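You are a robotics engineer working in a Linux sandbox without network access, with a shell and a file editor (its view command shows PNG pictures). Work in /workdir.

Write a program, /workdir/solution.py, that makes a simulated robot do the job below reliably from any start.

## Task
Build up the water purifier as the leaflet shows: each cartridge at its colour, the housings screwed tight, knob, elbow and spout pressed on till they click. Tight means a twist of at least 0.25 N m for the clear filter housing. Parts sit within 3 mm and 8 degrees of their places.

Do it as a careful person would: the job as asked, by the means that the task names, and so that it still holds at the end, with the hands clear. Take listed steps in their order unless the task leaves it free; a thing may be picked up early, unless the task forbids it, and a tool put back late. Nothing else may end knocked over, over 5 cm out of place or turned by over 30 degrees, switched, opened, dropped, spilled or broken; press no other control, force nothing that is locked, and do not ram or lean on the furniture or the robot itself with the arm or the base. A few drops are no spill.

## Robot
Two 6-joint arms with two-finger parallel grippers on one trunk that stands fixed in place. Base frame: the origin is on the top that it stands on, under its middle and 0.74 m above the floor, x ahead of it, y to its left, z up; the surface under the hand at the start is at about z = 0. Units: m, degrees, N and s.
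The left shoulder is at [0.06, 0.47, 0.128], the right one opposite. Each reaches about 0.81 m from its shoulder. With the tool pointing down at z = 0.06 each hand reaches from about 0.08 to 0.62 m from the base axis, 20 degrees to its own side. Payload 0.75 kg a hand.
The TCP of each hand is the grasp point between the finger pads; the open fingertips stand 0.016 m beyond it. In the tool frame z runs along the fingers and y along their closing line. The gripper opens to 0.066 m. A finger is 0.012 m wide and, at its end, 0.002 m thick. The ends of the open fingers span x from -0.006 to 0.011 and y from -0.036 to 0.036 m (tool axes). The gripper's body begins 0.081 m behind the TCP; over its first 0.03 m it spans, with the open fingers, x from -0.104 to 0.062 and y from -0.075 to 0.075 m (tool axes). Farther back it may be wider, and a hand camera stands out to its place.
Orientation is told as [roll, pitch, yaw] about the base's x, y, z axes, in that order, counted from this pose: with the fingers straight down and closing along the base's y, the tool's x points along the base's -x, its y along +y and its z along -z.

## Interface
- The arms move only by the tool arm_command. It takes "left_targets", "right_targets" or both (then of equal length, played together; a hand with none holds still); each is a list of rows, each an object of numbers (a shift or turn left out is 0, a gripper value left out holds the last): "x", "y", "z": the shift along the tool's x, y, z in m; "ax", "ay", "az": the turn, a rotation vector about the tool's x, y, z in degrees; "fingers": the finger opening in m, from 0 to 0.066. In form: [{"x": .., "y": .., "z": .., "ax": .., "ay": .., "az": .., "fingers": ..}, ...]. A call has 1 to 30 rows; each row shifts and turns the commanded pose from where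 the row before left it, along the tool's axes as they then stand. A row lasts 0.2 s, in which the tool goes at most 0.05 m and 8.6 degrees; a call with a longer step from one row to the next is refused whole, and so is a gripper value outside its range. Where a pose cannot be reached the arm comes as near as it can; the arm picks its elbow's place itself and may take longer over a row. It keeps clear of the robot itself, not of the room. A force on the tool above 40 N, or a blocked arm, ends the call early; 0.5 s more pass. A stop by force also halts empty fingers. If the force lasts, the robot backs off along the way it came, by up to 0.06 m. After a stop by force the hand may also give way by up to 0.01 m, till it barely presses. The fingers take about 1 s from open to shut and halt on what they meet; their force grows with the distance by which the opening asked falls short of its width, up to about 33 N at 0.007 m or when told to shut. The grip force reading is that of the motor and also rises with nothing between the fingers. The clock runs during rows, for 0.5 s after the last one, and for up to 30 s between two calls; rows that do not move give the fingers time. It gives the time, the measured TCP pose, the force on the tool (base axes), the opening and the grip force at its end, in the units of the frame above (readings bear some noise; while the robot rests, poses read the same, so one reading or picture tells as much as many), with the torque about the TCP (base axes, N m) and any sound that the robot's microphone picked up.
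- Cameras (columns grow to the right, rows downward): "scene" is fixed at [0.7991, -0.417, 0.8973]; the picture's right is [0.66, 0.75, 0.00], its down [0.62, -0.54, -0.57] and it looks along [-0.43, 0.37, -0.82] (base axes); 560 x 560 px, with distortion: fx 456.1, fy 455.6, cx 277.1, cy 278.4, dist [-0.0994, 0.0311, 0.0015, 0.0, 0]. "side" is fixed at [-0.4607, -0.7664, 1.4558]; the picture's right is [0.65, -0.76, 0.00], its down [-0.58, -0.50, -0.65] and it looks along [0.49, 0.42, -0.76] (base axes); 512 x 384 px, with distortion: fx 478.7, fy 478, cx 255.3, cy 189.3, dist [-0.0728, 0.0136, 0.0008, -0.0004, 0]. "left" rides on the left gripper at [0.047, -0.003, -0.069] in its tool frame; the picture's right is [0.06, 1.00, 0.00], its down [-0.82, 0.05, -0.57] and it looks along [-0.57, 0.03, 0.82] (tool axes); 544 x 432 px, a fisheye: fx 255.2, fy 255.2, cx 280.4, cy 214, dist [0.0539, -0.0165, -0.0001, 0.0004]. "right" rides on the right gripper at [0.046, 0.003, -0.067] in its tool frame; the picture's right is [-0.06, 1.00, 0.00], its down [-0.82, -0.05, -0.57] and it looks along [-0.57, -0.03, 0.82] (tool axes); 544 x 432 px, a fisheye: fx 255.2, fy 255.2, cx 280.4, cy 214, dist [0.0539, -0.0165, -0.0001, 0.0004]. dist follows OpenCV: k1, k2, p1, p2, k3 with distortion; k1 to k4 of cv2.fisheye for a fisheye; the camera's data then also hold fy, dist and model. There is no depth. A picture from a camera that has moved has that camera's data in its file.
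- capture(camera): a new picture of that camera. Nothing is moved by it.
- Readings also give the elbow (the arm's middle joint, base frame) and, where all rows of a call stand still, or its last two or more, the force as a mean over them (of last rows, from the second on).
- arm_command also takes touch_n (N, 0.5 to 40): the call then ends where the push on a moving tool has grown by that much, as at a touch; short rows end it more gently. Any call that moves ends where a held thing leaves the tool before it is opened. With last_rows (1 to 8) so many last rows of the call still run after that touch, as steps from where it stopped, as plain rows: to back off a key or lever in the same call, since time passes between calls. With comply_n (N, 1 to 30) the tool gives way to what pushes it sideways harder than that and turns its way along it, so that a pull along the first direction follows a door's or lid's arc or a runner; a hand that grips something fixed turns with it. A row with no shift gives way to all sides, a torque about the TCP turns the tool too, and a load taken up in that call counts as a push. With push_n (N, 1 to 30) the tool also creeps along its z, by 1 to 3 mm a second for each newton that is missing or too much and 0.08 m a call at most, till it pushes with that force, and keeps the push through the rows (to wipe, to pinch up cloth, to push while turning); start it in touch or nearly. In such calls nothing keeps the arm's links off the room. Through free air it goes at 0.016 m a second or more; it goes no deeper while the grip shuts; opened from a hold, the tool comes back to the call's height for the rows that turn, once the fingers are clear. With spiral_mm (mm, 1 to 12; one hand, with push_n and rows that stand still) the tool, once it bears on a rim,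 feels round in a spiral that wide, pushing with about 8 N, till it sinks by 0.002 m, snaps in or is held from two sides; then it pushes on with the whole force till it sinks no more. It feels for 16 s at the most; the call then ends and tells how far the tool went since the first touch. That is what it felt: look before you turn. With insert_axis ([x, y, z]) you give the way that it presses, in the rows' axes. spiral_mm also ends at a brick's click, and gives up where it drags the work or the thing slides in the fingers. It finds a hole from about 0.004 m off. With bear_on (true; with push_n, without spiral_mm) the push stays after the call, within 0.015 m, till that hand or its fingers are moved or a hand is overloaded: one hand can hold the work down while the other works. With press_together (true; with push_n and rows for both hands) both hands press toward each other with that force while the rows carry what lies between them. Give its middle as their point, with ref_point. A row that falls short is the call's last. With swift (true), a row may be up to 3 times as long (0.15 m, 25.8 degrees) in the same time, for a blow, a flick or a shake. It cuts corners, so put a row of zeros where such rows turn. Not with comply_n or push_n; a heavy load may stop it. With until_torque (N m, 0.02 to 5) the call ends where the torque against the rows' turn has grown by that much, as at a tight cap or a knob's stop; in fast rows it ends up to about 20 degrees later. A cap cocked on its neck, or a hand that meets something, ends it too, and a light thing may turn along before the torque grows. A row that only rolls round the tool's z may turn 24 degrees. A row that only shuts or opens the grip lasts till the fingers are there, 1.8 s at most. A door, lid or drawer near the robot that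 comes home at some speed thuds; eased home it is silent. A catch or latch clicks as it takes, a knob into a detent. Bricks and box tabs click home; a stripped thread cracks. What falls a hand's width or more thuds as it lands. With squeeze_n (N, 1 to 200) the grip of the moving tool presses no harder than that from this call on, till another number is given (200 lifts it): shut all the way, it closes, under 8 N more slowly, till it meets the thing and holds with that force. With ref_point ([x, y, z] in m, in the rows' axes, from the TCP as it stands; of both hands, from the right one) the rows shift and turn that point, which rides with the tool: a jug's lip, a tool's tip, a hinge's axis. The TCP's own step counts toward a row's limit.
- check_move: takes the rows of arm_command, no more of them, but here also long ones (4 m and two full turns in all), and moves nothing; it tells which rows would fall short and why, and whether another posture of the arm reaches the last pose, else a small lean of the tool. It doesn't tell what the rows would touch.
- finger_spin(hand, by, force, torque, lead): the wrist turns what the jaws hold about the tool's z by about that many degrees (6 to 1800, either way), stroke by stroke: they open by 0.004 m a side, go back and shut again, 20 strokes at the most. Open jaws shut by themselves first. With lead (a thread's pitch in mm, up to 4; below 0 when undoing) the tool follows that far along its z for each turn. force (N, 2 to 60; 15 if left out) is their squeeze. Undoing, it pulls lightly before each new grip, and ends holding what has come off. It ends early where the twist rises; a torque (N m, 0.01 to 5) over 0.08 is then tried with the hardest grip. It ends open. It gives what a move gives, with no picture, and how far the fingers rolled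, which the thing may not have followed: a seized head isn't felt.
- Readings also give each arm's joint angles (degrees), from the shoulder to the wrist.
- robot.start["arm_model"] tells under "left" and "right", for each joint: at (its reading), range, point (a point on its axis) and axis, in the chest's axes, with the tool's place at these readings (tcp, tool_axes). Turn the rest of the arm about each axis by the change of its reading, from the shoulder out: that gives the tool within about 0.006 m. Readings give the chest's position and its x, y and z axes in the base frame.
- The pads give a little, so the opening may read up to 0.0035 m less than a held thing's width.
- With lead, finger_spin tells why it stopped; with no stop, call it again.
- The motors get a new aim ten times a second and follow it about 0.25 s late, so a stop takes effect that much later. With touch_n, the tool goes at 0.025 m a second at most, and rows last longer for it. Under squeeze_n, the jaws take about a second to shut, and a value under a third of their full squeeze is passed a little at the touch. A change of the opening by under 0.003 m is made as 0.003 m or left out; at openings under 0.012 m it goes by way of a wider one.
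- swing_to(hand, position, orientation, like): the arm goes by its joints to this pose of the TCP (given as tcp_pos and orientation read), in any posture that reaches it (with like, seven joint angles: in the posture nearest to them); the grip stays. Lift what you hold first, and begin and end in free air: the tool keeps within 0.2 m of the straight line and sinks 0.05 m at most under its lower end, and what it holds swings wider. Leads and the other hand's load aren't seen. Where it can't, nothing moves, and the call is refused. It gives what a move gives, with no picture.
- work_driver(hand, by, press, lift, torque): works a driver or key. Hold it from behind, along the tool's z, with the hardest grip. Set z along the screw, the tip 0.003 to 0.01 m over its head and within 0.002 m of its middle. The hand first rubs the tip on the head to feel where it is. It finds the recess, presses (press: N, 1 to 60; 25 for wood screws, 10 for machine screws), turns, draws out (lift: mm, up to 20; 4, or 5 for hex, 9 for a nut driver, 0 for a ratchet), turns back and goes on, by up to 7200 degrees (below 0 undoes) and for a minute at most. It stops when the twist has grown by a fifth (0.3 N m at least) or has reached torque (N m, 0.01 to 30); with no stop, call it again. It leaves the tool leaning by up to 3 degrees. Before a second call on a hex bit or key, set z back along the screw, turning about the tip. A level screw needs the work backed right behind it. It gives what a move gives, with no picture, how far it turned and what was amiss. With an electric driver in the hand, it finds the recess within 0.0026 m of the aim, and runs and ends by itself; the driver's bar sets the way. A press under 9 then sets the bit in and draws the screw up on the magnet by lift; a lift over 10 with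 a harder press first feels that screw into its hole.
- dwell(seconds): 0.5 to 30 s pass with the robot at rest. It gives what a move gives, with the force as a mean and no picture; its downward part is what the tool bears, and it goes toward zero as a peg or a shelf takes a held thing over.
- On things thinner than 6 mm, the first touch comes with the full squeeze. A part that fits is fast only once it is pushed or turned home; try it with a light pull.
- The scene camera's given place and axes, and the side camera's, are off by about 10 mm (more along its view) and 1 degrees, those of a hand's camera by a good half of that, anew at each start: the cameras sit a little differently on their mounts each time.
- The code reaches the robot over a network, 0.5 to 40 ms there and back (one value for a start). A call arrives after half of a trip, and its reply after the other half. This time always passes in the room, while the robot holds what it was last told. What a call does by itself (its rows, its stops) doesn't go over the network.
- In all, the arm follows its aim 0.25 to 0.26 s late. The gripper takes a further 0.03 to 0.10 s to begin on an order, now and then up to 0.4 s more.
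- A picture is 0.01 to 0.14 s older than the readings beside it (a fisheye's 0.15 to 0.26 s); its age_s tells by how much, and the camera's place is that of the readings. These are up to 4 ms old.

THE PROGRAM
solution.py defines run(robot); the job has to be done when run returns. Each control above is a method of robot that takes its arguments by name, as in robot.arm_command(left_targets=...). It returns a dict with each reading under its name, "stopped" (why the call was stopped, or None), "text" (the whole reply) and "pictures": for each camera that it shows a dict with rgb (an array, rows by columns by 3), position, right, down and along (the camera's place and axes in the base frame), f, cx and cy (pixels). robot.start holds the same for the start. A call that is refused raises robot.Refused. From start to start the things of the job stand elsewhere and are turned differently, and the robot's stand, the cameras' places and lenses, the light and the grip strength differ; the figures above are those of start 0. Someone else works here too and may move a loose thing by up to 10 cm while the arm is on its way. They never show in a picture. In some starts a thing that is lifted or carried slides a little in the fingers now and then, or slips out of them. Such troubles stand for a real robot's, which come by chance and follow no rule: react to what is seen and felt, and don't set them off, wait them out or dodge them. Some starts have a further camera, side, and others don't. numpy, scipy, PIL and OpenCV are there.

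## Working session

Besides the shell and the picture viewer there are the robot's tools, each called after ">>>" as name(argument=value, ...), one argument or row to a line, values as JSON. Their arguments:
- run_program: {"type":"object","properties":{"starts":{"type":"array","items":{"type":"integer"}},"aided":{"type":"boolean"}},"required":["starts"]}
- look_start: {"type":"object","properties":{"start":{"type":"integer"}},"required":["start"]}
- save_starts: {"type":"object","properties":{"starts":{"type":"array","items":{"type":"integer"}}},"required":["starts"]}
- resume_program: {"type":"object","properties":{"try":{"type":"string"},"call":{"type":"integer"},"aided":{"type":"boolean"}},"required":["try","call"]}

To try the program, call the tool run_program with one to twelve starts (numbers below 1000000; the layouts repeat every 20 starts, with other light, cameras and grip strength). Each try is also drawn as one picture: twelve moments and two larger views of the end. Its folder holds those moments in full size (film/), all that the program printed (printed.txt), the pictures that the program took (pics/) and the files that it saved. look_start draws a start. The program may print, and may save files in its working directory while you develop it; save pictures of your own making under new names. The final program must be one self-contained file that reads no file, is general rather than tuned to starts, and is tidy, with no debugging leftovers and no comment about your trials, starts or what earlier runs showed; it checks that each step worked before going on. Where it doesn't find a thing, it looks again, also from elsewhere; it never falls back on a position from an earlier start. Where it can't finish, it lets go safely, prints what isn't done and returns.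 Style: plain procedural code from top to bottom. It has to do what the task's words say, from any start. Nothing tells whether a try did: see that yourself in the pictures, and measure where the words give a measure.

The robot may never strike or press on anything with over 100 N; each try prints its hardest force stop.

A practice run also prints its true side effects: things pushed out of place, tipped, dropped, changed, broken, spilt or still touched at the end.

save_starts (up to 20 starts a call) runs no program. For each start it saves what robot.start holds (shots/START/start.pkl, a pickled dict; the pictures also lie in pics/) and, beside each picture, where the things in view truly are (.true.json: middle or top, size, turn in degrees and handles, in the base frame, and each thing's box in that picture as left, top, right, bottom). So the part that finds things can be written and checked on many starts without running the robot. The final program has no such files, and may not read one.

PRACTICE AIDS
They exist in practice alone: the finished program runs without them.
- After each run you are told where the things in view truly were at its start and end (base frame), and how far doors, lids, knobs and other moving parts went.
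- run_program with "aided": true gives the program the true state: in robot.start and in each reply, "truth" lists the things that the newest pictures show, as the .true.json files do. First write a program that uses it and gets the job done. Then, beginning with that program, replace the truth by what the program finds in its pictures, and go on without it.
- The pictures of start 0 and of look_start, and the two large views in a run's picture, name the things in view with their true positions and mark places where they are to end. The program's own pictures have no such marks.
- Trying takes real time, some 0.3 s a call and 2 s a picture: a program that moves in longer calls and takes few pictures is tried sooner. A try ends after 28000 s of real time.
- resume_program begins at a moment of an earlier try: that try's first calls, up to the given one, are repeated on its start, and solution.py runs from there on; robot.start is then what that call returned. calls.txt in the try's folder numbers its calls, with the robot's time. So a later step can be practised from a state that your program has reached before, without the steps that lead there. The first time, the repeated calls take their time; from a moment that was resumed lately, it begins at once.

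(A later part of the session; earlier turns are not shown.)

```bash
cd /workdir && cat src/a_arm.py src/b_shapes.py
```

```text
"""Builds up the three-stage water purifier in the order of its leaflet."""
import contextlib
import functools
import itertools

import cv2
import numpy as np
from scipy.optimize import least_squares

HANDS = ("left", "right")
UP = np.array([0.0, 0.0, 1.0])
FINGERS_DOWN = np.diag([-1.0, 1.0, -1.0])
WIDE_OPEN, FINGERTIP = 0.066, 0.016

# What the program knows while it runs: the robot, its last reply, the arms' calibration and aims, the things found.
world = {}


class Trouble(Exception):
    """A step did not go as planned."""


# ---------------------------------------------------------------- frames

def spin(vector):
    """Rotation matrix of a rotation vector in degrees."""
    return cv2.Rodrigues(np.radians(np.asarray(vector, float)))[0]


def spin_of(axes):
    """Rotation vector in degrees of a rotation matrix."""
    return np.degrees(cv2.Rodrigues(np.ascontiguousarray(axes))[0].ravel())


def about_y(angle):
    return spin([0, angle, 0])


def about_z(angle):
    return spin([0, 0, angle])


def frame(position=(0, 0, 0), axes=None):
    pose = np.eye(4)
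    pose[:3, 3] = position
    if axes is not None:
        pose[:3, :3] = axes
    return pose


def invert(pose):
    return frame(-pose[:3, :3].T @ pose[:3, 3], pose[:3, :3].T)


def carry(pose, points):
    return np.asarray(points, float) @ pose[:3, :3].T + pose[:3, 3]


def shifted(pose, shift):
    return frame(pose[:3, 3] + shift, pose[:3, :3])


def flat_pose(x, y, yaw, z=0.0):
    return frame([x, y, z], about_z(yaw))


def tipped(angle):
    """Leaning toward its own front."""
    return frame(axes=spin([angle, 0, 0]))


def blend(start, end, share):
    turn = spin_of(start[:3, :3].T @ end[:3, :3])
    return frame(start[:3, 3] + share * (end[:3, 3] - start[:3, 3]), start[:3, :3] @ spin(share * turn))


def length(vectors):
    return np.linalg.norm(vectors, axis=-1)


def unit(vectors):
    return vectors / (length(vectors)[..., None] + 1e-12)


def bearing(vector):
    return np.degrees(np.arctan2(vector[1], vector[0]))


def angle_between(a, b):
    return np.degrees(np.arctan2(length(np.cross(a, b)), np.dot(a, b)))


def wrap(angle):
    return (angle + 180) % 360 - 180


# ---------------------------------------------------------------- the arms

SHOULDER = {"left": np.array([0.06, 0.47, 0.128]), "right": np.array([0.06, -0.47, 0.128])}
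UPPER_ARM, FOREARM, HAND = np.array([0.0596, 0.0, 0.3]), 0.3, 0.2
JOINT_LOW, JOINT_HIGH = np.array([-130, -95, 14, -150, 14, -168]), np.array([130, 66, 165, 150, 122, 168])
STIFFNESS = np.array([43, 265, 227, 10.4, 37, 10.4])       # N m per radian
FRICTION = np.array([0.15, 0.5, 0.42, 0.15, 0.22, 0.18])   # degrees by which a moving joint trails its aim

# An arm's calibration: joint offsets, shift and lean of its foot, shift and turn of its camera (degrees and m).
OFFSETS, FOOT_SHIFT, FOOT_LEAN, EYE_SHIFT, EYE_TURN = slice(0, 6), slice(6, 9), slice(9, 11), slice(11, 14), slice(14, 17)
CALIBRATION_SPREAD = np.array([2, .3, .3, 4, 2, 1.5, .004, .004, .002, .25, .25, .004, .004, .004, .5, .5, .5])


def nominal_pose(hand, q):
    upper = about_z(q[0]) @ about_y(q[1])
    fore = upper @ about_y(q[2])
    axes = fore @ about_z(q[3]) @ about_y(q[4]) @ about_z(q[5])
    return frame(SHOULDER[hand] + upper @ UPPER_ARM + FOREARM * fore[:, 2] + HAND * axes[:, 2], axes)


def nominal_joints(hand, pose):
    wrist = pose[:3, 3] - HAND * pose[:3, 2] - SHOULDER[hand]
    upper = length(UPPER_ARM)
    span = min(length(wrist), upper + FOREARM - 1e-6)
    if not 0.05 < length(wrist) < span + 0.002:
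        return None
    crook = np.degrees(np.arctan2(UPPER_ARM[0], UPPER_ARM[2]))
    lean = np.degrees(np.arctan2(length(wrist[:2]), wrist[2])
                      - np.arccos((upper ** 2 + span ** 2 - FOREARM ** 2) / (2 * upper * span)))
    bend = np.degrees(np.arccos((span ** 2 - upper ** 2 - FOREARM ** 2) / (2 * upper * FOREARM)))
    m = (about_z(bearing(wrist)) @ about_y(lean + bend)).T @ pose[:3, :3]
    hand_angles = np.arctan2([m[1, 2], np.hypot(m[0, 2], m[1, 2]), m[2, 1]], [m[0, 2], m[2, 2], -m[2, 0]])
    return np.array([bearing(wrist), lean - crook, bend + crook, *np.degrees(hand_angles)])


def foot_pose(hand, calibration):
    lean = spin([*calibration[FOOT_LEAN], 0])
    return frame(SHOULDER[hand] + calibration[FOOT_SHIFT] - lean @ SHOULDER[hand], lean)


def pose_at(hand, q):
    """The true pose of the tool at true joint angles."""
    return foot_pose(hand, world["calibration"][hand]) @ nominal_pose(hand, q)


def joints_for(hand, pose):
    """True joint angles for a true pose of the tool, or None."""
    return nominal_joints(hand, invert(foot_pose(hand, world["calibration"][hand])) @ pose)


def easy_joints(hand, pose):
    """As joints_for, but only well inside the joints' ranges."""
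    q = joints_for(hand, pose)
    return q if q is not None and np.all(q > JOINT_LOW) and np.all(q < JOINT_HIGH) and q[2] > 27 else None


def read_pose(hand):
    roll, pitch, yaw = world["reply"][hand + "_orientation"]
    return frame(world["reply"][hand + "_tcp_pos"], about_z(yaw) @ about_y(pitch) @ spin([roll, 0, 0]) @ FINGERS_DOWN)


def read_joints(hand):
    return nominal_joints(hand, read_pose(hand))


def joints(hand):
    return read_joints(hand) + world["calibration"][hand][OFFSETS]


def tool(hand):
    return pose_at(hand, joints(hand))


def finger_gap(hand):
    return world["reply"][hand + "_finger_gap"]


def sag(q):
    """By how much the joints' aims must be raised against the arm's weight."""
    upper, fore, hand = np.sin(np.radians([q[1] + 11.3, q[1] + q[2], q[1] + q[2] + q[4] * np.cos(np.radians(q[3]))]))
    return np.array([0, -0.8 * upper - 0.6 * fore - 0.15 * hand, -0.45 * fore - 0.15 * hand, 0, -0.15 * hand, 0])


def motor_angles(hand, q):
    return q - world["calibration"][hand][OFFSETS] + sag(q)


def leaning(hand, point, tilt=0.0, roll=0.0, swerve=0.0):
    """Tool axes that point down and by tilt away from the shoulder."""
    return about_z(bearing(point - SHOULDER[hand]) + swerve) @ about_y(-tilt) @ about_z(roll) @ FINGERS_DOWN


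# ---------------------------------------------------------------- moving

def call(name, **arguments):
    """One call of the robot. It keeps the reply and what was heard."""
    reply = getattr(world["robot"], name)(**arguments)
    world["reply"] = reply
    if reply.get("heard"):
        world["heard"].append(str(reply["heard"]))
    return reply


def aim_where_it_is(hand):
    world["aim"][hand] = joints(hand) - sag(joints(hand))


def swing(hand, q):
    """Goes by the joints to these angles."""
    motors = motor_angles(hand, q)
    pose = nominal_pose(hand, motors)
    m = pose[:3, :3] @ FINGERS_DOWN
    angles = np.degrees([np.arctan2(m[2, 1], m[2, 2]), -np.arcsin(np.clip(m[2, 0], -1, 1)), np.arctan2(m[1, 0], m[0, 0])])
    like = np.insert(motors * ([-1, 1, 1, -1, 1, -1] if hand == "left" else 1), 2, 0)
    try:
        reply = call("swing_to", hand=hand, position=pose[:3, 3].tolist(), orientation=angles.tolist(), like=like.tolist())
    except world["robot"].Refused:
        return play({hand: [q]})
    world["aim"][hand] = q
    if reply["stopped"]:
        aim_where_it_is(hand)
        raise Trouble(reply["stopped"])


def command(rows, **options):
    """Plays rows for one or both hands. A stop that was not asked for is a trouble."""
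    try:
        reply = call("arm_command", **{hand + "_targets": own for hand, own in rows.items()}, **options)
    except world["robot"].Refused as refusal:
        raise Trouble(refusal)
    if reply["stopped"]:
        for hand in rows:
            aim_where_it_is(hand)
        if not options:
            raise Trouble(reply["stopped"])
    return reply


def rows_through(hand, aims):
    poses = [nominal_pose(hand, motor_angles(hand, q)) for q in aims]
    steps = [invert(before) @ after for before, after in zip(poses, poses[1:])]
    return np.array([[*step[:3, 3], *spin_of(step[:3, :3])] for step in steps])


def play(paths, pace=0.03):
    """Leads the aims of one or both arms through lists of joint angles, in rows no longer than the pace."""
    aims, total = {hand: [world["aim"][hand]] for hand in paths}, 0
    for goals in zip(*paths.values()):
        eighths = np.vstack([rows_through(hand, np.linspace(aims[hand][-1], goal, 9)) for hand, goal in zip(paths, goals)])
        count = 1 + int(8 * max(length(eighths[:, :3]).max() / pace, length(eighths[:, 3:]).max() / 6.5))
        total += count
        for hand, goal in zip(paths, goals):
            aims[hand] += list(np.linspace(aims[hand][-1], goal, count + 1)[1:])
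    for first in range(0, total, 30):
        command({hand: [dict(zip(("x", "y", "z", "ax", "ay", "az"), row)) for row in rows_through(hand, own[first:first + 31]).tolist()]
                 for hand, own in aims.items()})
        world["aim"].update({hand: own[min(first + 30, total)] for hand, own in aims.items()})


def joints_near(hand, pose, near):
    """Joint angles for a pose, without a full turn of a joint from the near ones."""
    q = joints_for(hand, pose)
    if q is None:
        raise Trouble(f"the {hand} hand does not reach there")
    return near + wrap(q - near)


def glide(goals, pace=0.02):
    """Takes one or both hands along straight lines. The aims run ahead by the joints' friction."""
    starts = {hand: tool(hand) for hand in goals}
    steps = [invert(starts[hand]) @ goal for hand, goal in goals.items()]
    count = 1 + int(max(max(length(step[:3, 3]) / pace, length(spin_of(step[:3, :3])) / 5) for step in steps))
    paths = {hand: [] for hand in goals}
    for hand, goal in goals.items():
        q = joints(hand)
        lead = np.clip(world["aim"][hand] - q, -FRICTION, FRICTION)
        for share in np.arange(1, count + 1) / count:
            before, q = q, joints_near(hand, blend(starts[hand], goal, share), q)
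            lead = np.where(np.abs(q - before) > 0.03, np.sign(q - before) * FRICTION, lead / 2)
            paths[hand].append(q + lead)
    play(paths)


def settle(hand, goal, point=(0, 0, 0), tolerance=0.0007, tries=4):
    """Nudges the joints till this point of the tool is where the goal has it."""
    wanted = joints_near(hand, goal, joints(hand))
    for _ in range(tries):
        if length((carry(tool(hand), point) - carry(goal, point)) * [1, 1, 0.5]) < tolerance:
            return
        q = joints(hand)
        way, missing = np.sign(wanted - q), np.abs(wanted - q)
        lead = np.clip(world["aim"][hand] - q, -2 * FRICTION - 0.3, 2 * FRICTION + 0.3)
        push = np.maximum(FRICTION + missing, way * lead + np.maximum(0.7 * missing, 0.04))
        rest = np.clip(lead, -0.6 * FRICTION, 0.6 * FRICTION)
        play({hand: [q + np.where(missing > [0.04, 0.04, 0.04, 0.12, 0.12, 0.3], way * push, rest)]})


def relax(*hands):
    """Takes the strain out of arms that press on something or hold something fixed. A stop does so too."""
    with contextlib.suppress(Trouble):
        play({hand: [joints(hand)] for hand in hands})


def grip(opening, *hands):
    for _ in range(3):
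        with contextlib.suppress(Trouble):
            return command({hand: [{"fingers": float(np.clip(opening, 0, WIDE_OPEN))}] for hand in hands})
    raise Trouble("the fingers are blocked")


def bear_down(hand, goal, point, force):
    """Strains the joints so that this point of the tool pushes straight down, on the plumb line that the goal gives it.

    The allowance for friction fades toward the force limit; a stop at that limit merely ends the push."""
    level = carry(tool(hand), point)[2] - carry(goal, point)[2]
    q = joints_near(hand, shifted(goal, level * UP), joints(hand))
    arms = np.array([carry(pose_at(hand, q + turn) - pose_at(hand, q), point)[2] for turn in np.degrees(1e-4) * np.eye(6)]) / 1e-4
    friction = FRICTION * np.tanh(force * arms / 0.2) * np.clip((34 - force) / 18, 0, 1)
    with contextlib.suppress(Trouble):
        play({hand: [q - np.degrees(force * arms / STIFFNESS) - friction]}, 0.004)


# ---------------------------------------------------------------- shapes
# Every thing is a list of cylinders (start, end, radius, tint) in its own frame, z up as it is fitted.

def upright(low, high, radius, tint, x=0.0, y=0.0):
    return (x, y, low), (x, y, high), radius, tint


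def tube(points, radius, tint):
    return [(tuple(a), tuple(b), radius, tint) for a, b in zip(points, points[1:])]


def circle(radius, count, first=0, last=360):
    angles = np.radians(np.linspace(first, last, count))
    return radius * np.stack([np.cos(angles), np.sin(angles), 0 * angles], 1)


SLAB = np.array([0.135, 0.066, 0.030])     # half length, half width and height of the purifier's base
BOSSES = [(-0.088, 0.028), (0.0, 0.028), (0.088, 0.028)]
BOSS_TOP, CARTRIDGE_TOP = 0.0435, 0.1295
INLET, STEM, OUTLET = (-0.112, -0.044), (0.0, -0.044), (0.112, -0.044)
PORT_TOP, PLUG_SEAT = 0.043, 0.030
PORTS, LOOSE_LEAN = {"elbow": (INLET, OUTLET), "spout": (OUTLET,)}, 6    # where these may stand loose, and how they lean there

RING_RADIUS, RING_WALL = 0.026, 0.0022
NECK = [(0, 0.0315), (0, 0.1042), (0.0029, 0.1149), (0.0107, 0.1226), (0.0213, 0.1255), (0.0372, 0.1255), (0.045, 0.1223),
        (0.0482, 0.1145), (0.0482, 0.099)]
CARTRIDGES = ("white", "black", "orange")
ROUND = ("ring", "stopper", "housing", "knob", *CARTRIDGES)

SHAPES = {
    "base": [upright(SLAB[2], BOSS_TOP, 0.0233, "blue", *at) for at in BOSSES]
    + [upright(BOSS_TOP, 0.058, 0.006, None, *at) for at in BOSSES]
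    + [upright(SLAB[2], PORT_TOP, 0.0095, None, *at) for at in (INLET, OUTLET)]
    + [upright(SLAB[2], PORT_TOP + 0.0002, 0.006, "hole", *at) for at in (INLET, OUTLET)]
    + [upright(SLAB[2], 0.046, 0.0035, None, *STEM)],
    "ring": tube(circle(RING_RADIUS * 1.0086, 25), RING_WALL, "red"),
    "stopper": [upright(0, 0.008, 0.0065, "blue"), upright(0.008, 0.016, 0.016, "blue"), upright(0.016, 0.018, 0.014, "blue")],
    "housing": [upright(0, 0.0155, 0.028, "blue"), upright(0.0155, 0.1085, 0.027, "clear"), upright(0.1085, 0.112, 0.025, "clear"),
                upright(0.112, 0.114, 0.021, "clear")],
    "knob": [upright(0, 0.017, 0.014, "black"), upright(0.017, 0.019, 0.012, "black")],
    "elbow": [upright(0, 0.0133, 0.0048, "blue"), upright(0.0133, 0.035, 0.0089, "blue"), upright(0.035, 0.036, 0.008, "blue"),
              ((0, 0, 0.0273), (0, -0.024, 0.0273), 0.0063, "blue"), ((0, -0.024, 0.0273), (0, -0.027, 0.0273), 0.0058, None)],
    "spout": [upright(0, 0.0143, 0.005, "collar"), upright(0.0143, 0.0305, 0.0089, "collar"), upright(0.031, 0.0315, 0.008, "steel")]
    + tube([(0, -y, z) for y, z in NECK], 0.0047, "steel"),
    "holder": [upright(0, 0.014, 0.011, "white"), upright(0.001, 0.0142, 0.0055, "hole")],
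}
for colour in CARTRIDGES:
    SHAPES[colour] = [upright(0, 0.085, 0.0191, colour), upright(-0.0002, 0.0852, 0.0063, "hole")]

# The parts by which these things show best from above while they stand.
TELLTALES = {"housing": [upright(0.06, 0.114, 0.0265, "clear")],
             "spout": [upright(0, 0.013, 0.012, "black"), upright(0.027, 0.031, 0.008, "collar"),
                       upright(0.026, 0.092, 0.0045, "dim"), ((0, -0.008, 0.128), (0, -0.041, 0.128), 0.003, "steel")],
             "holder": SHAPES["holder"][1:]}

# How things rest when they are loose: their turn from upright, their origin's height, the bearings to try, how likely it is.
STANDING, ON_SIDE, ON_HEAD = np.eye(3), about_y(90), about_y(180)
POSTURES = {
    "ring": [(STANDING, 0.0095, 1, 1), (STANDING, 0.002, 1, 1), (STANDING, 0.03, 1, 0.7), (STANDING, 0.042, 1, 0.7)],
    "stopper": [(STANDING, 0, 1, 1), (about_y(37), 0.004, 8, 0.9), (ON_SIDE, 0.016, 8, 0.7), (ON_HEAD, 0.018, 1, 0.4)],
    "housing": [(STANDING, 0, 1, 1), (ON_SIDE, 0.028, 24, 0.7), (ON_HEAD, 0.114, 1, 0.7)],
    "knob": [(STANDING, 0, 1, 1), (ON_SIDE, 0.014, 8, 0.7)],
    "elbow": [(STANDING, 0, 12, 1), (ON_SIDE @ about_z(6), 0.009, 12, 1), (ON_SIDE.T @ about_z(-6), 0.009, 12, 1)],
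    "spout": [(spin([2.5, 0, 0]), 0.007, 24, 1), (ON_SIDE, 0.007, 36, 0.5), (ON_SIDE.T, 0.007, 36, 0.5)],
    "holder": [(STANDING, 0, 1, 1)],
    **{colour: [(STANDING, 0, 1, 1), (ON_SIDE, 0.019, 24, 0.7)] for colour in CARTRIDGES},
}
RESTING = {"ring": POSTURES["ring"][1:2], "stopper": [*POSTURES["stopper"][::2], (about_y(99), 0.0184, 8, 0.7)],
           "elbow": POSTURES["elbow"][1:], "spout": POSTURES["spout"][1:],
           **{kind: POSTURES[kind][:2] for kind in ("housing", "knob", *CARTRIDGES)}}
LEAST_SHARE = {"housing": 0.45, "stopper": 0.5, "knob": 0.72}    # of its outline that a thing must show, if not the usual 0.6


def shape_of(kind):
    """The base's shape includes what has been fitted to it."""
    return SHAPES[kind] + world["fitted"] if kind == "base" else SHAPES[kind]


def middle_of(kind):
    ends = np.reshape([c[:2] for c in SHAPES[kind]], (-1, 3))
    return (ends.min(0) + ends.max(0)) / 2


def solids(shape, pose):
    """The cylinders of a shape at a pose, as arrays."""
    start, end = carry(pose, [c[0] for c in shape]), carry(pose, [c[1] for c in shape])
    return {"start": start, "axis": unit(end - start), "length": length(end - start),
            "radius": np.array([c[2] for c in shape]), "tint": np.array([str(c[3]) for c in shape], object)}


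def joined(groups):
    return {key: np.concatenate([group[key] for group in groups]) for key in groups[0]}


def ray_hits(origin, rays, group):
    """For each ray and cylinder the distance at which the ray enters it, or infinity."""
    away = origin - group["start"]
    height, slope = np.sum(away * group["axis"], 1), rays @ group["axis"].T
    a = np.maximum(1 - slope ** 2, 1e-9)
    b = rays @ away.T - height * slope
    square = b * b - a * (np.sum(away ** 2, 1) - height ** 2 - group["radius"] ** 2)
    root, slope = np.sqrt(np.maximum(square, 0)), np.where(np.abs(slope) < 1e-9, 1e-9, slope)
    first, second = -height / slope, (group["length"] - height) / slope
    enter = np.maximum((-b - root) / a, np.minimum(first, second))
    leave = np.minimum((-b + root) / a, np.maximum(first, second))
    return np.where((square > 0) & (enter < leave) & (leave > 0), enter, np.inf)


def distances(points, group):
    """For each point and cylinder how far the point is outside it; below zero it is inside."""
    height = points @ group["axis"].T - np.sum(group["start"] * group["axis"], 1)
    square = np.sum(points ** 2, 1)[:, None] - 2 * points @ group["start"].T + np.sum(group["start"] ** 2, 1) - height ** 2
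    beside, beyond = np.sqrt(np.maximum(square, 0)) - group["radius"], np.maximum(-height, height - group["length"])
    return np.minimum(np.maximum(beside, beyond), 0) + np.hypot(np.maximum(beside, 0), np.maximum(beyond, 0))
```

```bash
cd /workdir && cat src/c_eye.py
```

```text
# ---------------------------------------------------------------- the hand cameras

def mount_of(hand, picture):
    """The camera's given place on the tool."""
    left, _, right = np.linalg.svd(np.stack([picture["right"], picture["down"], picture["along"]], 1))
    return invert(read_pose(hand)) @ frame(picture["position"], left @ right)


def true_mount(hand, calibration):
    mount = world["mount"][hand]
    return frame(mount[:3, 3] + calibration[EYE_SHIFT], spin(calibration[EYE_TURN]) @ mount[:3, :3])


def eye_pose(view, calibration=None):
    hand = view["hand"]
    calibration = world["calibration"][hand] if calibration is None else calibration
    return (foot_pose(hand, calibration) @ nominal_pose(hand, view["joints"] + calibration[OFFSETS])
            @ true_mount(hand, calibration))


def project(lens, eye, points):
    local = (points - eye[:3, 3]) @ eye[:3, :3]
    off_axis = np.hypot(local[..., 0], local[..., 1]) + 1e-12
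    angle = np.minimum(np.arctan2(off_axis, local[..., 2]), 1.7)
    scale = angle * np.polyval([*lens["dist"][::-1], 1], angle ** 2) / off_axis
    return np.stack([lens["f"] * scale * local[..., 0] + lens["cx"], lens["fy"] * scale * local[..., 1] + lens["cy"]], -1)


def sample(image, pixels):
    """The image's values at pixels given as rows by columns by 2."""
    pixels = pixels.astype(np.float32)
    return cv2.remap(image, pixels[..., 0], pixels[..., 1], cv2.INTER_LINEAR, borderMode=cv2.BORDER_CONSTANT)


def finger_section(depth, gap):
    """The x and y ranges of one finger at this z of the tool."""
    back = FINGERTIP - depth
    return ((max(-0.002 - 0.45 * back, -0.028), min(0.010 + 0.37 * back, 0.033)),
            (gap / 2, gap / 2 + min(0.002 + 0.38 * back, 0.025)))


def open_field(hand, lens, gap):
    """Where the picture shows the room, and neither the fingers nor the dark corners."""
    field = np.zeros(lens["rgb"].shape[:2], np.uint8)
    cv2.circle(field, (int(lens["cx"]), int(lens["cy"])), int(1.07 * lens["f"]), 1, -1)
    field[:3], field[-45:], field[:, :3], field[:, -3:] = 0, 0, 0, 0
    eye = true_mount(hand, world["calibration"][hand])
    for side, depth in itertools.product((-1, 1), np.arange(FINGERTIP, -0.075, -0.008)):
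        corners = [(x, side * y, z) for z in (depth, depth - 0.008) for xs, ys in [finger_section(z, gap)]
                   for x in np.linspace(*xs, 4) for y in np.linspace(*ys, 3)]
        cv2.fillConvexPoly(field, cv2.convexHull(project(lens, eye, np.array(corners)).astype(np.int32)), 0)
    return cv2.erode(field, np.ones((7, 7), np.uint8)).astype(np.float32)


def view_of(hand, picture):
    return {"hand": hand, "joints": read_joints(hand), "lens": picture, "maps": {},
            "field": open_field(hand, picture, finger_gap(hand))}


def look(hand):
    call("dwell", seconds=0.5)
    return view_of(hand, world["robot"].capture(camera=hand)["pictures"][hand])


def colour_cast(views):
    """The factors that make the grey trays neutral in a camera's pictures."""
    spots = np.mgrid[0.2:0.55:0.005, -0.5:0.5:0.005, 0:1].reshape(3, 1, -1).T.reshape(1, -1, 3)
    colours = []
    for view in views:
        pixels = project(view["lens"], eye_pose(view), spots)
        colours.append(sample(view["lens"]["rgb"], pixels)[sample(view["field"], pixels) > 0.99])
    colours = np.concatenate(colours).astype(float)
    red, green, blue = colours.T
    grey = colours[(np.abs(blue - red) < 0.14 * (blue + red)) & (green > 80) & (colours.max(1) < 235)]
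    return np.median(grey[:, 1:2] / grey, 0) if len(grey) > 200 else np.ones(3)


def balanced(view):
    """The picture without the camera's colour cast, scaled so that its usual brightness is 160."""
    if "balanced" not in view["maps"]:
        picture = view["lens"]["rgb"].astype(np.float32) * world["white"][view["hand"]].astype(np.float32)
        usual = np.median(picture[::4, ::4, 1][view["field"][::4, ::4] > 0])
        view["maps"]["balanced"] = picture * np.float32(np.clip(160 / max(usual, 1), 0.7, 1.6))
    return view["maps"]["balanced"]


def standing_out(view):
    """How much each pixel differs from the background around it."""
    picture = np.clip(balanced(view) * 0.8, 0, 255).astype(np.uint8)
    difference = cv2.GaussianBlur(picture.astype(np.float32) - cv2.medianBlur(picture, 51), (0, 0), 0.8)
    return np.abs(difference[..., 1]) + 1.5 * np.abs(difference[..., 2] - difference[..., 0])


def gleam(picture):
    """How much narrow stripes and spots are brighter than what is beside them."""
    disc = cv2.getStructuringElement(cv2.MORPH_ELLIPSE, (25, 25))
    return cv2.morphologyEx(cv2.GaussianBlur(picture, (0, 0), 0.7), cv2.MORPH_TOPHAT, disc)


def contrast_map(view, tint):
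    """A picture that is brighter on things of this tint than around them. For white and steel any change of colour counts."""
    if tint not in view["maps"]:
        red, green, blue = np.moveaxis(balanced(view), 2, 0)
        recipe = {"blue": lambda: 0.55 * blue - red, "clear": lambda: 1.5 * (0.9 * blue - red), "red": lambda: red - green,
                  "orange": lambda: 0.7 * red - blue, "slab": lambda: blue, "green": lambda: green,
                  "black": lambda: -np.maximum(red, blue), "hole": lambda: -red}
        view["maps"][tint] = np.ascontiguousarray(recipe[tint]()) if tint in recipe else balanced(view)
    return view["maps"][tint]


def drop_maps(views):
    for view in views:
        view["maps"].clear()


def ramp(values, low, high):
    return np.clip((values - low) / (high - low), 0, 1)


def likeness_map(view, tint):
    """From 0 to 1, how much each pixel looks like this tint."""
    if ("like", tint) not in view["maps"]:
        red, green, blue = np.moveaxis(balanced(view), 2, 0)
        cool, ruddy, yellow = ((a - b) / (a + b + 20) for a, b in ((blue, red), (red, green), (green, blue)))
        grey, glare = ramp(np.abs(cool), 0.16, 0.09), ramp(view["lens"]["rgb"], 238.0, 251.0)
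        recipe = {"blue": lambda: ramp(cool, 0.19, 0.33), "clear": lambda: ramp(cool, 0.035, 0.09),
                  "red": lambda: ramp(ruddy, 0.14, 0.26) * ramp(yellow, 0.16, 0.08),
                  "orange": lambda: ramp(red - blue + 40 * glare[..., 0], 95, 120) * ramp(yellow, 0.06, 0.12),
                  "white": lambda: np.maximum(ramp(green, 175, 215), glare[..., 1]) * grey,
                  "black": lambda: ramp(np.maximum(red, blue), 125, 90), "hole": lambda: ramp(red, 110, 60),
                  "steel": lambda: ramp(gleam(blue), 20, 50) * ramp(cool, 0.2, 0.1), "collar": lambda: likeness_map(view, "steel"),
                  "dim": lambda: ramp(gleam(-green), 25, 60) * ramp(np.abs(cool), 0.2, 0.1),
                  "plain": lambda: ramp(standing_out(view), 30, 14),
                  "wood": lambda: ramp(cool, -0.11, -0.16) * ramp(cool, -0.5, -0.42) * ramp(yellow, 0.02, 0.06)}
        view["maps"]["like", tint] = np.ascontiguousarray(recipe[tint](), np.float32)
    return view["maps"]["like", tint]


# ---------------------------------------------------------------- fitting outlines

def cylinder_outline(eye, start, axis, size, radius, bore):
    """Points on a cylinder's outline as seen from the eye, with the outline's direction and the way out."""
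    height = np.dot(eye - start, axis)
    toward = eye - start - height * axis
    edge = np.arccos(min(1.0, radius / (length(toward) + 1e-9)))
    first = unit(toward)
    second = np.cross(axis, first)
    rows = []
    if edge > 0.3 and not bore:
        count = int(size / 0.006 + 0.7)
        for side in (-edge, edge):
            out = np.cos(side) * first + np.sin(side) * second
            rows += [(start + (k + 0.5) / count * size * axis + radius * out, axis, out) for k in range(count)]
    if radius > 0.0046:
        count = int(12 + radius / 0.001)
        angles = ((np.arange(count) + 0.5) / count - 0.5) * 2 * np.pi
        outs = np.outer(np.cos(angles), first) + np.outer(np.sin(angles), second)
        for level, sign, faces_eye in ((0, -1, height < 0), (size, 1, height > size)):
            shown = outs[np.full(count, faces_eye) if bore else (np.abs(angles) > edge) == faces_eye]
            rows += zip(start + level * axis + radius * shown, np.cross(axis, shown), shown + sign * axis)
    return rows


def slab_outline(eye, pose):
    """The top edges of the base that stand against the table."""
    rows = []
    for side, sign in itertools.product((0, 1), (-1, 1)):
        out, along = sign * pose[:3, side], pose[:3, 1 - side]
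        middle = pose[:3, 3] + SLAB[side] * out + (SLAB[2] - 0.001) * pose[:3, 2]
        if np.dot(eye - middle, out) < 0:
            rows += [(middle + step * along, along, out + pose[:3, 2])
                     for step in np.arange(0.012 - SLAB[1 - side], SLAB[1 - side] - 0.011, 0.012)]
    return rows


def outline(view, kind, pose, others=None):
    """The visible outline of a thing: points, pixels, outward normals in the picture and tints."""
    eye, lens, own = eye_pose(view), view["lens"], solids(shape_of(kind), pose)
    rows, tints = [], []
    for start, axis, size, radius, tint in zip(*own.values()):
        found = cylinder_outline(eye[:3, 3], start, axis, size, radius, tint == "hole") if tint != "None" else []
        rows, tints = rows + found, tints + [tint] * len(found)
    if kind == "base":
        found = slab_outline(eye[:3, 3], pose)
        rows, tints = rows + found, tints + ["slab"] * len(found)
    (points, along, out), tints = np.moveaxis(np.array(rows), 1, 0), np.array(tints, object)
    sight = points - eye[:3, 3]
    across = unit(np.cross(along, sight))
    across *= np.sign(np.sum(across * out, 1))[:, None]
    scene = own if others is None else joined([own, others])
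    hits = ray_hits(eye[:3, 3], unit(sight + 0.0007 * across), scene)
    hidden = hits.min(1) < length(sight) - 0.002
    merged = np.isfinite(hits.min(1)) & (scene["tint"][hits.argmin(1)] == tints)
    pixels = project(lens, eye, points)
    way = unit(project(lens, eye, points + 1e-4 * along) - pixels)
    normals = np.stack([way[:, 1], -way[:, 0]], 1)
    normals *= np.sign(np.sum(normals * (project(lens, eye, points + 1e-4 * across) - pixels), 1))[:, None]
    keep = ~hidden & ~merged & (sample(view["field"], pixels[None])[0] > 0.99)
    return points[keep], pixels[keep], normals[keep], tints[keep]


def find_edges(view, pixels, normals, tints, reach):
    """How far along each normal the thing's edge lies, and whether there is a clear one."""
    steps = np.arange(-reach - 1.5, reach + 1.51, 0.5)
    offsets, clear = np.zeros(len(pixels)), np.zeros(len(pixels), bool)
    for tint in set(tints):
        chosen = tints == tint
        profile = sample(contrast_map(view, tint), pixels[chosen, None] + steps[:, None] * normals[chosen, None])
        drop = profile[:, :-4] - profile[:, 4:]
        drop = length(drop) if drop.ndim == 3 else drop
        peaks = drop[:, 1:-1] * (drop[:, 1:-1] >= drop[:, :-2]) * (drop[:, 1:-1] >= drop[:, 2:])
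        best, line = np.argmax(peaks * (1 - 0.4 * (steps[3:-3] / reach) ** 2), 1), np.arange(len(drop))
        before, peak, after = (drop[line, best + k] for k in range(3))
        offsets[chosen] = steps[3 + best] + np.clip((before - after) / np.minimum(before - 2 * peak + after, -1e-6), -2, 2) / 4
        clear[chosen] = peaks[line, best] > 16
    if len(pixels):
        beyond = pixels + (offsets + np.array([[3], [9]]))[..., None] * normals
        on_finger = (sample(contrast_map(view, "green"), beyond)[0] < 30) & (sample(view["field"], beyond)[1] < 0.99)
        clear &= ~on_finger | (tints == "hole")
    return offsets, clear


def nudged(pose, change, pivot):
    """The pose after a small shift (m) and turn (degrees) about the pivot."""
    turn = spin(change[3:6])
    return frame(pivot + change[:3] + turn @ (pose[:3, 3] - pivot), turn @ pose[:3, :3])


def fit(kind, pose, views, spread, reaches=(8, 5, 3, 2, 2), others=None, axes=np.eye(3)):
    """Moves a thing's outline onto the edges in the views. The spread, along and about the axes, holds it back.

    Gives the pose, the share of the outline that lies on edges, the number of such points and the fit's information."""
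    both = np.kron(np.eye(2), axes)
    prior = np.zeros((8, 8))
    prior[:6, :6], prior[6:, 6:] = both @ np.diag(np.asarray(spread, float) ** -2) @ both.T, np.eye(2) / 0.5 ** 2
    middle, total = middle_of(kind), np.zeros(8)
    for reach in reaches:
        pivot, rows, offsets, shown = carry(pose, middle), [np.zeros((0, 8))], [np.zeros(0)], 0
        for view in views:
            points, pixels, normals, tints = outline(view, kind, pose, others) if in_sight(view, pivot) else ([],) * 4
            if len(points):
                offset, clear = find_edges(view, pixels, normals, tints, reach)
                moved = project(view["lens"], eye_pose(view), points[:, None] + 1e-5 * np.eye(3))
                pull = np.sum((moved - pixels[:, None]) * normals[:, None], 2) / 1e-5
                row = np.column_stack([pull, np.radians(np.cross(points - pivot, pull)), tints != "slab", tints == "slab"])
                rows, offsets, shown = rows + [row[clear]], offsets + [offset[clear]], shown + len(points)
        rows, offsets, change = np.concatenate(rows), np.concatenate(offsets), np.zeros(8)
        for scale in (reach / 2, reach / 3, reach / 4, reach / 4):
            weighed = rows.T / (1 + ((offsets - rows @ change) / scale) ** 2) / (2 * scale) ** 2
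            change = np.linalg.solve(weighed @ rows + prior, weighed @ offsets - prior @ total)
        pose = nudged(pose, change, pivot)
        total[:6] += change[:6]
    support = int(np.sum(np.abs(offsets - rows @ change) < np.maximum(1.1, 0.0005 * length(rows[:, :3]))))
    information = np.linalg.inv(np.linalg.inv(weighed @ rows + prior)[:6, :6])
    return {"pose": pose, "share": support / max(shown, 1), "support": support, "shown": shown,
            "information": information, "pivot": pivot}


def fit_turned(kind, pose, *details):
    """As fit, but a thing that is not round is also tried from poses that are turned a little, the spout also tipped."""
    yaws, tips = [0] if kind in ROUND else [0, -7, 7, -14, 14], [0, 2.5, 5, -2.5] if kind == "spout" else [0]
    seeds = [frame(pose[:3, 3], about_z(yaw) @ pose[:3, :3]) @ tipped(tip) for yaw in yaws for tip in tips]
    return max((fit(kind, seed, *details) for seed in seeds), key=lambda result: result["support"] * result["share"])


def in_sight(view, point):
    eye = eye_pose(view)
    return angle_between(point - eye[:3, 3], eye[:3, 2]) < 72


def slid_into_place(view, kind, pose, reach):
    """The pose after the shift across the picture that lays the outline best on edges."""
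    points, pixels, normals, tints = outline(view, kind, pose)
    if len(points) < 10:
        return pose
    steps = np.arange(-reach, reach + 1, 2.0)
    shifts, score = np.stack(np.meshgrid(steps, steps), -1).reshape(-1, 1, 2), 0
    for tint in set(tints):
        smooth, chosen = cv2.GaussianBlur(contrast_map(view, tint), (0, 0), 2), tints == tint
        inside, outside = (sample(smooth, pixels[chosen] + shifts + side * normals[chosen]) for side in (-3, 3))
        score = score + np.clip(inside - outside, 0, 100).sum(1)
    eye, middle = eye_pose(view), points.mean(0)
    moved = project(view["lens"], eye, middle + 1e-3 * np.eye(3)) - project(view["lens"], eye, middle)
    return shifted(pose, 1e-3 * np.linalg.pinv(moved.T) @ shifts[np.argmax(score), 0])


# ---------------------------------------------------------------- calibrating the arms on the base

def sight_base(view):
    """Notes how the base stands to the camera in this view, if it shows clearly."""
    guess = slid_into_place(view, "base", world["base"], 44)
    found = fit("base", guess, [view], [0.03, 0.03, 0.03, 10, 10, 10], (12, 10, 8, 5, 3, 2, 2))
    drop_maps([view])
    if found["share"] > 0.7 and found["support"] > 70:
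        to_eye = invert(eye_pose(view))
        both = np.kron(np.eye(2), to_eye[:3, :3])
        covariance = both @ np.linalg.inv(found["information"]) @ both.T + np.diag([1e-4] * 3 + [0.04] * 3) ** 2
        world["sightings"].append({"view": {key: view[key] for key in ("hand", "joints")}, "stand": len(world["stands"]) - 1,
                                   "pose": to_eye @ found["pose"], "pivot": carry(invert(found["pose"]), found["pivot"]),
                                   "weight": np.linalg.cholesky(np.linalg.inv(covariance)).T})
    return found


def calibrate(least):
    """Finds both arms' calibration and where the base stood. Sightings that disagree with the rest are dropped;
    of the newest ones each hand must keep the least number."""
    size = len(CALIBRATION_SPREAD)

    def unpack(x):
        return ({hand: x[k * size:(k + 1) * size] * CALIBRATION_SPREAD for k, hand in enumerate(HANDS)},
                [flat_pose(*stand) for stand in x[2 * size:].reshape(-1, 3) * [0.01, 0.01, 1]])

    def misfit(x):
        calibration, stands = unpack(x)
        rows = [x[:2 * size]]
        for seen in world["sightings"]:
            pose = invert(eye_pose(seen["view"], calibration[seen["view"]["hand"]])) @ stands[seen["stand"]]
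            rows.append(seen["weight"] @ np.concatenate([carry(pose, seen["pivot"]) - carry(seen["pose"], seen["pivot"]),
                                                         spin_of(pose[:3, :3] @ seen["pose"][:3, :3].T)]))
        return np.concatenate(rows)

    x = np.concatenate([world["calibration"][hand] / CALIBRATION_SPREAD for hand in HANDS]
                       + [[100 * stand[0, 3], 100 * stand[1, 3], bearing(stand[:, 0])] for stand in world["stands"]])
    while True:
        newest = [seen["view"]["hand"] for seen in world["sightings"] if seen["stand"] == len(world["stands"]) - 1]
        if min(newest.count(hand) for hand in HANDS) < least:
            raise Trouble("the base does not show where it was seen")
        solution = least_squares(misfit, x, max_nfev=10)
        misfits = length(solution.fun[2 * size:].reshape(-1, 6))
        if misfits.max() < 8:
            break
        del world["sightings"][np.argmax(misfits)]
    if length(solution.x[:2 * size]) > 10:
        raise Trouble("the two hands do not agree on where the base is")
    old, (world["calibration"], world["stands"]) = world["calibration"], unpack(solution.x)
    world["base"] = world["stands"][-1]
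    for hand in world["aim"]:
        world["aim"][hand] = world["aim"][hand] + (world["calibration"][hand] - old[hand])[OFFSETS]
```

```bash
cd /workdir && cat src/d_find.py
```

```text
# ---------------------------------------------------------------- finding things

CELL = 0.002
BENCH = (0.06, 0.64, -0.70, 0.70)     # x and y ranges in which things are looked for
TRAY_TOP, RIM_TOP, FOOT_RADIUS = 0.004, 0.008, 0.1
LEAFLET_HALF, LEAFLET_LEAN = 0.21, 0.27

# Rows of marks by which the base is found, and how far behind its middle they lie.
BASE_MARKS = [([upright(SLAB[2], BOSS_TOP, 0.0233, "blue", x) for x, _ in BOSSES], BOSSES[0][1]),
              ([upright(SLAB[2], PORT_TOP, 0.006, "hole", x) for x, _ in (INLET, OUTLET)], INLET[1])]


def chart(views, area=BENCH):
    """A top view of an area that is drawn from several pictures, at any height."""
    xs, ys = np.arange(area[0], area[1], CELL), np.arange(area[2], area[3], CELL)
    return {"views": views, "corner": np.array([xs[0], ys[0]]), "cells": np.stack(np.meshgrid(xs, ys, indexing="ij"), -1),
            "rays": {}, "layers": {}}


def layer(sheet, tint, height):
    """The mean and the greatest likeness of a tint over the views, in the plane at this height."""
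    level = round(height / CELL)
    if level not in sheet["rays"]:
        coarse = sheet["cells"][::5, ::5]
        points, sheet["rays"][level] = np.dstack([coarse, np.full(coarse.shape[:2], level * CELL)]), []
        for view in sheet["views"]:
            eye = eye_pose(view)
            nearness = ramp(length(points - eye[:3, 3]), 0.62, 0.3) ** 2
            sheet["rays"][level].append(np.dstack([project(view["lens"], eye, points), nearness]).astype(np.float32))
    if (tint, level) not in sheet["layers"]:
        size = sheet["cells"].shape[1::-1]
        total, weights, best = (np.zeros(size[::-1], np.float32) for _ in range(3))
        for view, coarse in zip(sheet["views"], sheet["rays"][level]):
            fine = cv2.warpAffine(coarse, np.diag([5.0, 5.0, 0])[:2], size, borderMode=cv2.BORDER_REPLICATE)
            weight, value = sample(view["field"], fine) * fine[..., 2], sample(likeness_map(view, tint), fine)
            total, weights, best = total + weight * value, weights + weight, np.maximum(best, value * (weight > 0.1))
        sheet["layers"][tint, level] = total / (weights + 0.1), best
    return sheet["layers"][tint, level]


def match_map(sheet, shape, pose):
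    """How well a thing, turned and raised as the pose says, matches at each cell."""
    group = solids(shape, pose)
    ends = np.concatenate([group["start"], group["start"] + group["axis"] * group["length"][:, None]])
    steps = np.arange(0, length(ends[:, :2]).max() + group["radius"].max() + 0.008, CELL)
    steps = np.concatenate([-steps[:0:-1], steps])
    cells = np.stack(np.meshgrid(steps, steps, indexing="ij"), -1).reshape(-1, 2)
    product, tints = 1, sorted(set(group["tint"]) - {"None"})
    for tint in tints:
        own, score = group["tint"] == tint, 0
        low, high = ends[np.tile(own, 2), 2].min(), ends[np.tile(own, 2), 2].max()
        shares = (0.97,) if tint == "hole" else (0.6,) if high - low < 0.025 else (0.35, 0.65, 0.95)
        for height in CELL * np.round((low + (high - low) * np.array(shares)) / CELL):
            apart = distances(np.column_stack([cells, np.full(len(cells), height)]), group)
            inside = (apart[:, own].min(1) < 0) & ((apart[:, group["tint"] == "hole"] > 0.002).all(1) | (tint == "hole"))
            around = (apart[:, own].min(1) > 0.002) & (apart[:, own].min(1) < 0.008)
            if tint == "clear":
                around &= apart.min(1) > 0.002
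            contrast = 1 if tint in ("steel", "collar", "dim", "black") else 0.6
            kernel = inside / max(inside.sum(), 1) - contrast * around / max(around.sum(), 1)
            score = score + cv2.filter2D(layer(sheet, tint, height)[0], -1, kernel.reshape(len(steps), -1).astype(np.float32),
                                         borderType=cv2.BORDER_CONSTANT) / len(shares)
        product = product * np.maximum(cv2.dilate(score, np.ones((5, 5))) if tint in ("steel", "dim") else score, 0.03)
    return product ** (1 / len(tints))


def peaks(sheet, scores):
    """The best cells of several score maps, as (score, x, y, number of the map)."""
    best = np.max(scores, 0)
    rows, columns = np.nonzero((best == cv2.dilate(best, np.ones((13, 13), np.uint8))) & (best > 0.12))
    found = [(best[r, c], *sheet["cells"][r, c], int(np.argmax([score[r, c] for score in scores]))) for r, c in zip(rows, columns)]
    return sorted(found, reverse=True)


def nearest_views(views, point, count=6):
    def shows(view):
        return in_sight(view, point) and sample(view["field"], project(view["lens"], eye_pose(view), point)[None, None])[0, 0] > 0

    return sorted(filter(shows, views), key=lambda view: length(eye_pose(view)[:3, 3] - point))[:count]


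def solids_of(things):
    return joined([solids(shape_of(thing["kind"]), thing["pose"]) for thing in things]) if things else None


def all_but(thing):
    """The solids of the base and of the other things that are known."""
    return solids_of([{"kind": "base", "pose": world["base"]}] + [other for other in world["things"] if other is not thing])


def centre_of(thing):
    return carry(thing["pose"], middle_of(thing["kind"]))


def overlaps(kind, pose, others):
    """Whether a thing would lie inside another. A plug's shank may be in a port."""
    own = solids(SHAPES[kind][kind in PORTS:], pose)
    cores = np.concatenate([own["start"] + own["axis"] * own["length"][:, None] * share for share in (0.1, 0.5, 0.9)])
    return others is not None and distances(cores, others).min() < 0


def floors_under(point):
    """The heights of what a loose thing could lie on here, from low to high. A stopper may rest on its cartridge."""
    local = carry(invert(world["base"]), point)[:2]
    if world["begun"] == "stopper" and length(local - BOSSES).min() < 0.019:
        return [SLAB[2], CARTRIDGE_TOP]
    return [SLAB[2] if np.all(np.abs(local) < SLAB[:2]) else TRAY_TOP]


def wobble(kind):
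    """By how many degrees a resting thing may lean from its posture."""
    return 2 if kind in ("elbow", "knob", "holder") else 8


def in_ports(views, kind, others):
    """The likeliest pose, if any, of a thing of this kind that stands in a port, however it is turned."""
    found = []
    for port, yaw in itertools.product(PORTS.get(kind, ()), range(0, 360, 12)):
        seed = world["base"] @ flat_pose(*port, yaw, PLUG_SEAT) @ tipped(LOOSE_LEAN - 1)
        result = fit(kind, seed, nearest_views(views, seed[:3, 3], 4), [0.002, 0.002, 0.001, 2, 2, 8], (6, 4, 2, 2), others)
        found.append({**result, "kind": kind, "odds": 1, "merit": 0.7 * result["share"] ** 2})
    return sorted((thing for thing in found if thing["share"] > 0.55 and thing["support"] > 25), key=lambda thing: -thing["merit"])[:1]


def candidates(sheet, kind, count, others, floor=TRAY_TOP):
    """Fitted poses of things of this kind that lie on this floor in the charted area, each with a merit."""
    def possible(seed):
        centre = carry(seed[1], middle_of(kind))
        free = leaflet_distance(centre[None])[0] > 0 and min(length(centre[:2] - at[:2]) for at in SHOULDER.values()) > FOOT_RADIUS
        return free and floor in floors_under(centre) and not overlaps(kind, seed[1], others)

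    found = []
    for rank, (axes, height, bearings, odds) in enumerate(POSTURES[kind]):
        poses = [frame([0, 0, height + floor], about_z(360 * k / bearings) @ axes) for k in range(bearings)]
        poses = [shifted(pose, -(pose[:3, :3] @ middle_of(kind)) * [1, 1, 0]) for pose in poses]
        shape = TELLTALES.get(kind, SHAPES[kind]) if rank == 0 else SHAPES[kind]
        seeds = [(score, shifted(poses[number], [x, y, 0]))
                 for score, x, y, number in peaks(sheet, [match_map(sheet, shape, pose) for pose in poses])]
        for score, pose in itertools.islice(filter(possible, seeds), count + (6 if kind in ("knob", "spout") else 2)):
            views = nearest_views(sheet["views"], carry(pose, middle_of(kind)))
            result = fit(kind, pose, views, [0.01, 0.01, 0.002, wobble(kind) / 3, wobble(kind) / 3, 25], (6, 4, 3, 2), others)
            doubts = sum(length(result["pivot"] - place) < 0.025 for name, place in world["decoys"] if name == kind)
            merit = odds * score * result["share"] ** (2 if kind == "knob" else 1) * 0.4 ** doubts
            found.append({**result, "kind": kind, "odds": odds, "merit": merit})
    return found


def area_around(point, half):
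    return point[0] - half, point[0] + half, point[1] - half, point[1] + half


def search(views):
    """Lists the loose things that are still wanted, the most telling kinds first."""
    world["sheet"], world["things"] = chart(views), []
    on_base = chart(views, area_around(world["base"][:3, 3], 0.16))
    for kinds in (("housing",), CARTRIDGES, ("ring",), ("stopper", "elbow"), ("spout",), ("knob",)):
        wanted, others = {kind: world["wanted"][kind] for kind in kinds}, all_but(None)
        found = [thing for kind in kinds if wanted[kind] for thing in candidates(world["sheet"], kind, wanted[kind], others)]
        if wanted.get(world["begun"]):
            found += [{**thing, "merit": 0.7 * thing["merit"]} for floor in floors_under(carry(world["base"], [*BOSSES[0], 0]))
                      for thing in candidates(on_base, world["begun"], 0, others, floor)] + in_ports(views, world["begun"], others)
        for thing in sorted(found, key=lambda thing: -thing["merit"]):
            if wanted[thing["kind"]] and thing["merit"] > 0.05 and not overlaps(thing["kind"], thing["pose"], all_but(None)):
                wanted[thing["kind"]] -= 1
                world["things"].append(thing)
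        drop_maps(views)
        world["sheet"]["layers"].clear()


def find_base(views):
    """The base's pose from the picture that shows it best, or None."""
    found, turns = [], [flat_pose(0, 0, yaw) for yaw in range(0, 180, 6)]
    for view, (shape, row) in itertools.product(views, BASE_MARKS):
        sheet = chart([view], (0.08, 0.6, -0.3, 0.3))
        for _, x, y, number in peaks(sheet, [match_map(sheet, shape, turn) for turn in turns])[:1]:
            for flip in (0, 180):
                pose = shifted(turns[number], [x, y, 0]) @ flat_pose(0, 0, flip) @ frame([0, -row, 0])
                found.append(fit("base", pose, [view], [0.03, 0.03, 0.03, 10, 10, 10], (10, 8, 5, 3, 2)))
        drop_maps([view])
    found = [result for result in found if result["share"] > 0.7 and result["support"] > 60]
    return levelled(max(found, key=lambda result: result["support"] * result["share"] ** 4)["pose"]) if found else None


def levelled(pose):
    return flat_pose(pose[0, 3], pose[1, 3], bearing(pose[:, 0]))


def find_leaflet(views):
    """The middle of the leaflet's front foot: a wide patch beyond the work that has bare table before and beside it."""
    sheet = chart(views, (0.4, 0.72, -0.5, 0.5))
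    x, y = np.abs(np.mgrid[-40:41, -125:126] * CELL) * np.stack([np.sign(np.arange(-40, 41))[:, None], np.ones((81, 1))])
    parts = [(x > 0) & (y < LEAFLET_HALF), (x < 0) & (x > -0.011) & (y < 0.12), (x > 0.02) & (y > LEAFLET_HALF)]
    kernel = sum(weight * part / part.sum() for weight, part in zip((-2, 0.7, 1.3), parts))
    score = cv2.filter2D(layer(sheet, "wood", 0)[0], -1, kernel.astype(np.float32))[:-45]
    return sheet["cells"][np.unravel_index(np.argmax(score), score.shape)]


def leaflet_distance(points):
    foot, middle = world["leaflet"]
    before, beside = foot + LEAFLET_LEAN * points[:, 2] - points[:, 0], np.abs(points[:, 1] - middle) - LEAFLET_HALF
    return np.minimum(np.maximum(before, beside), 0) + np.hypot(np.maximum(before, 0), np.maximum(beside, 0))
```

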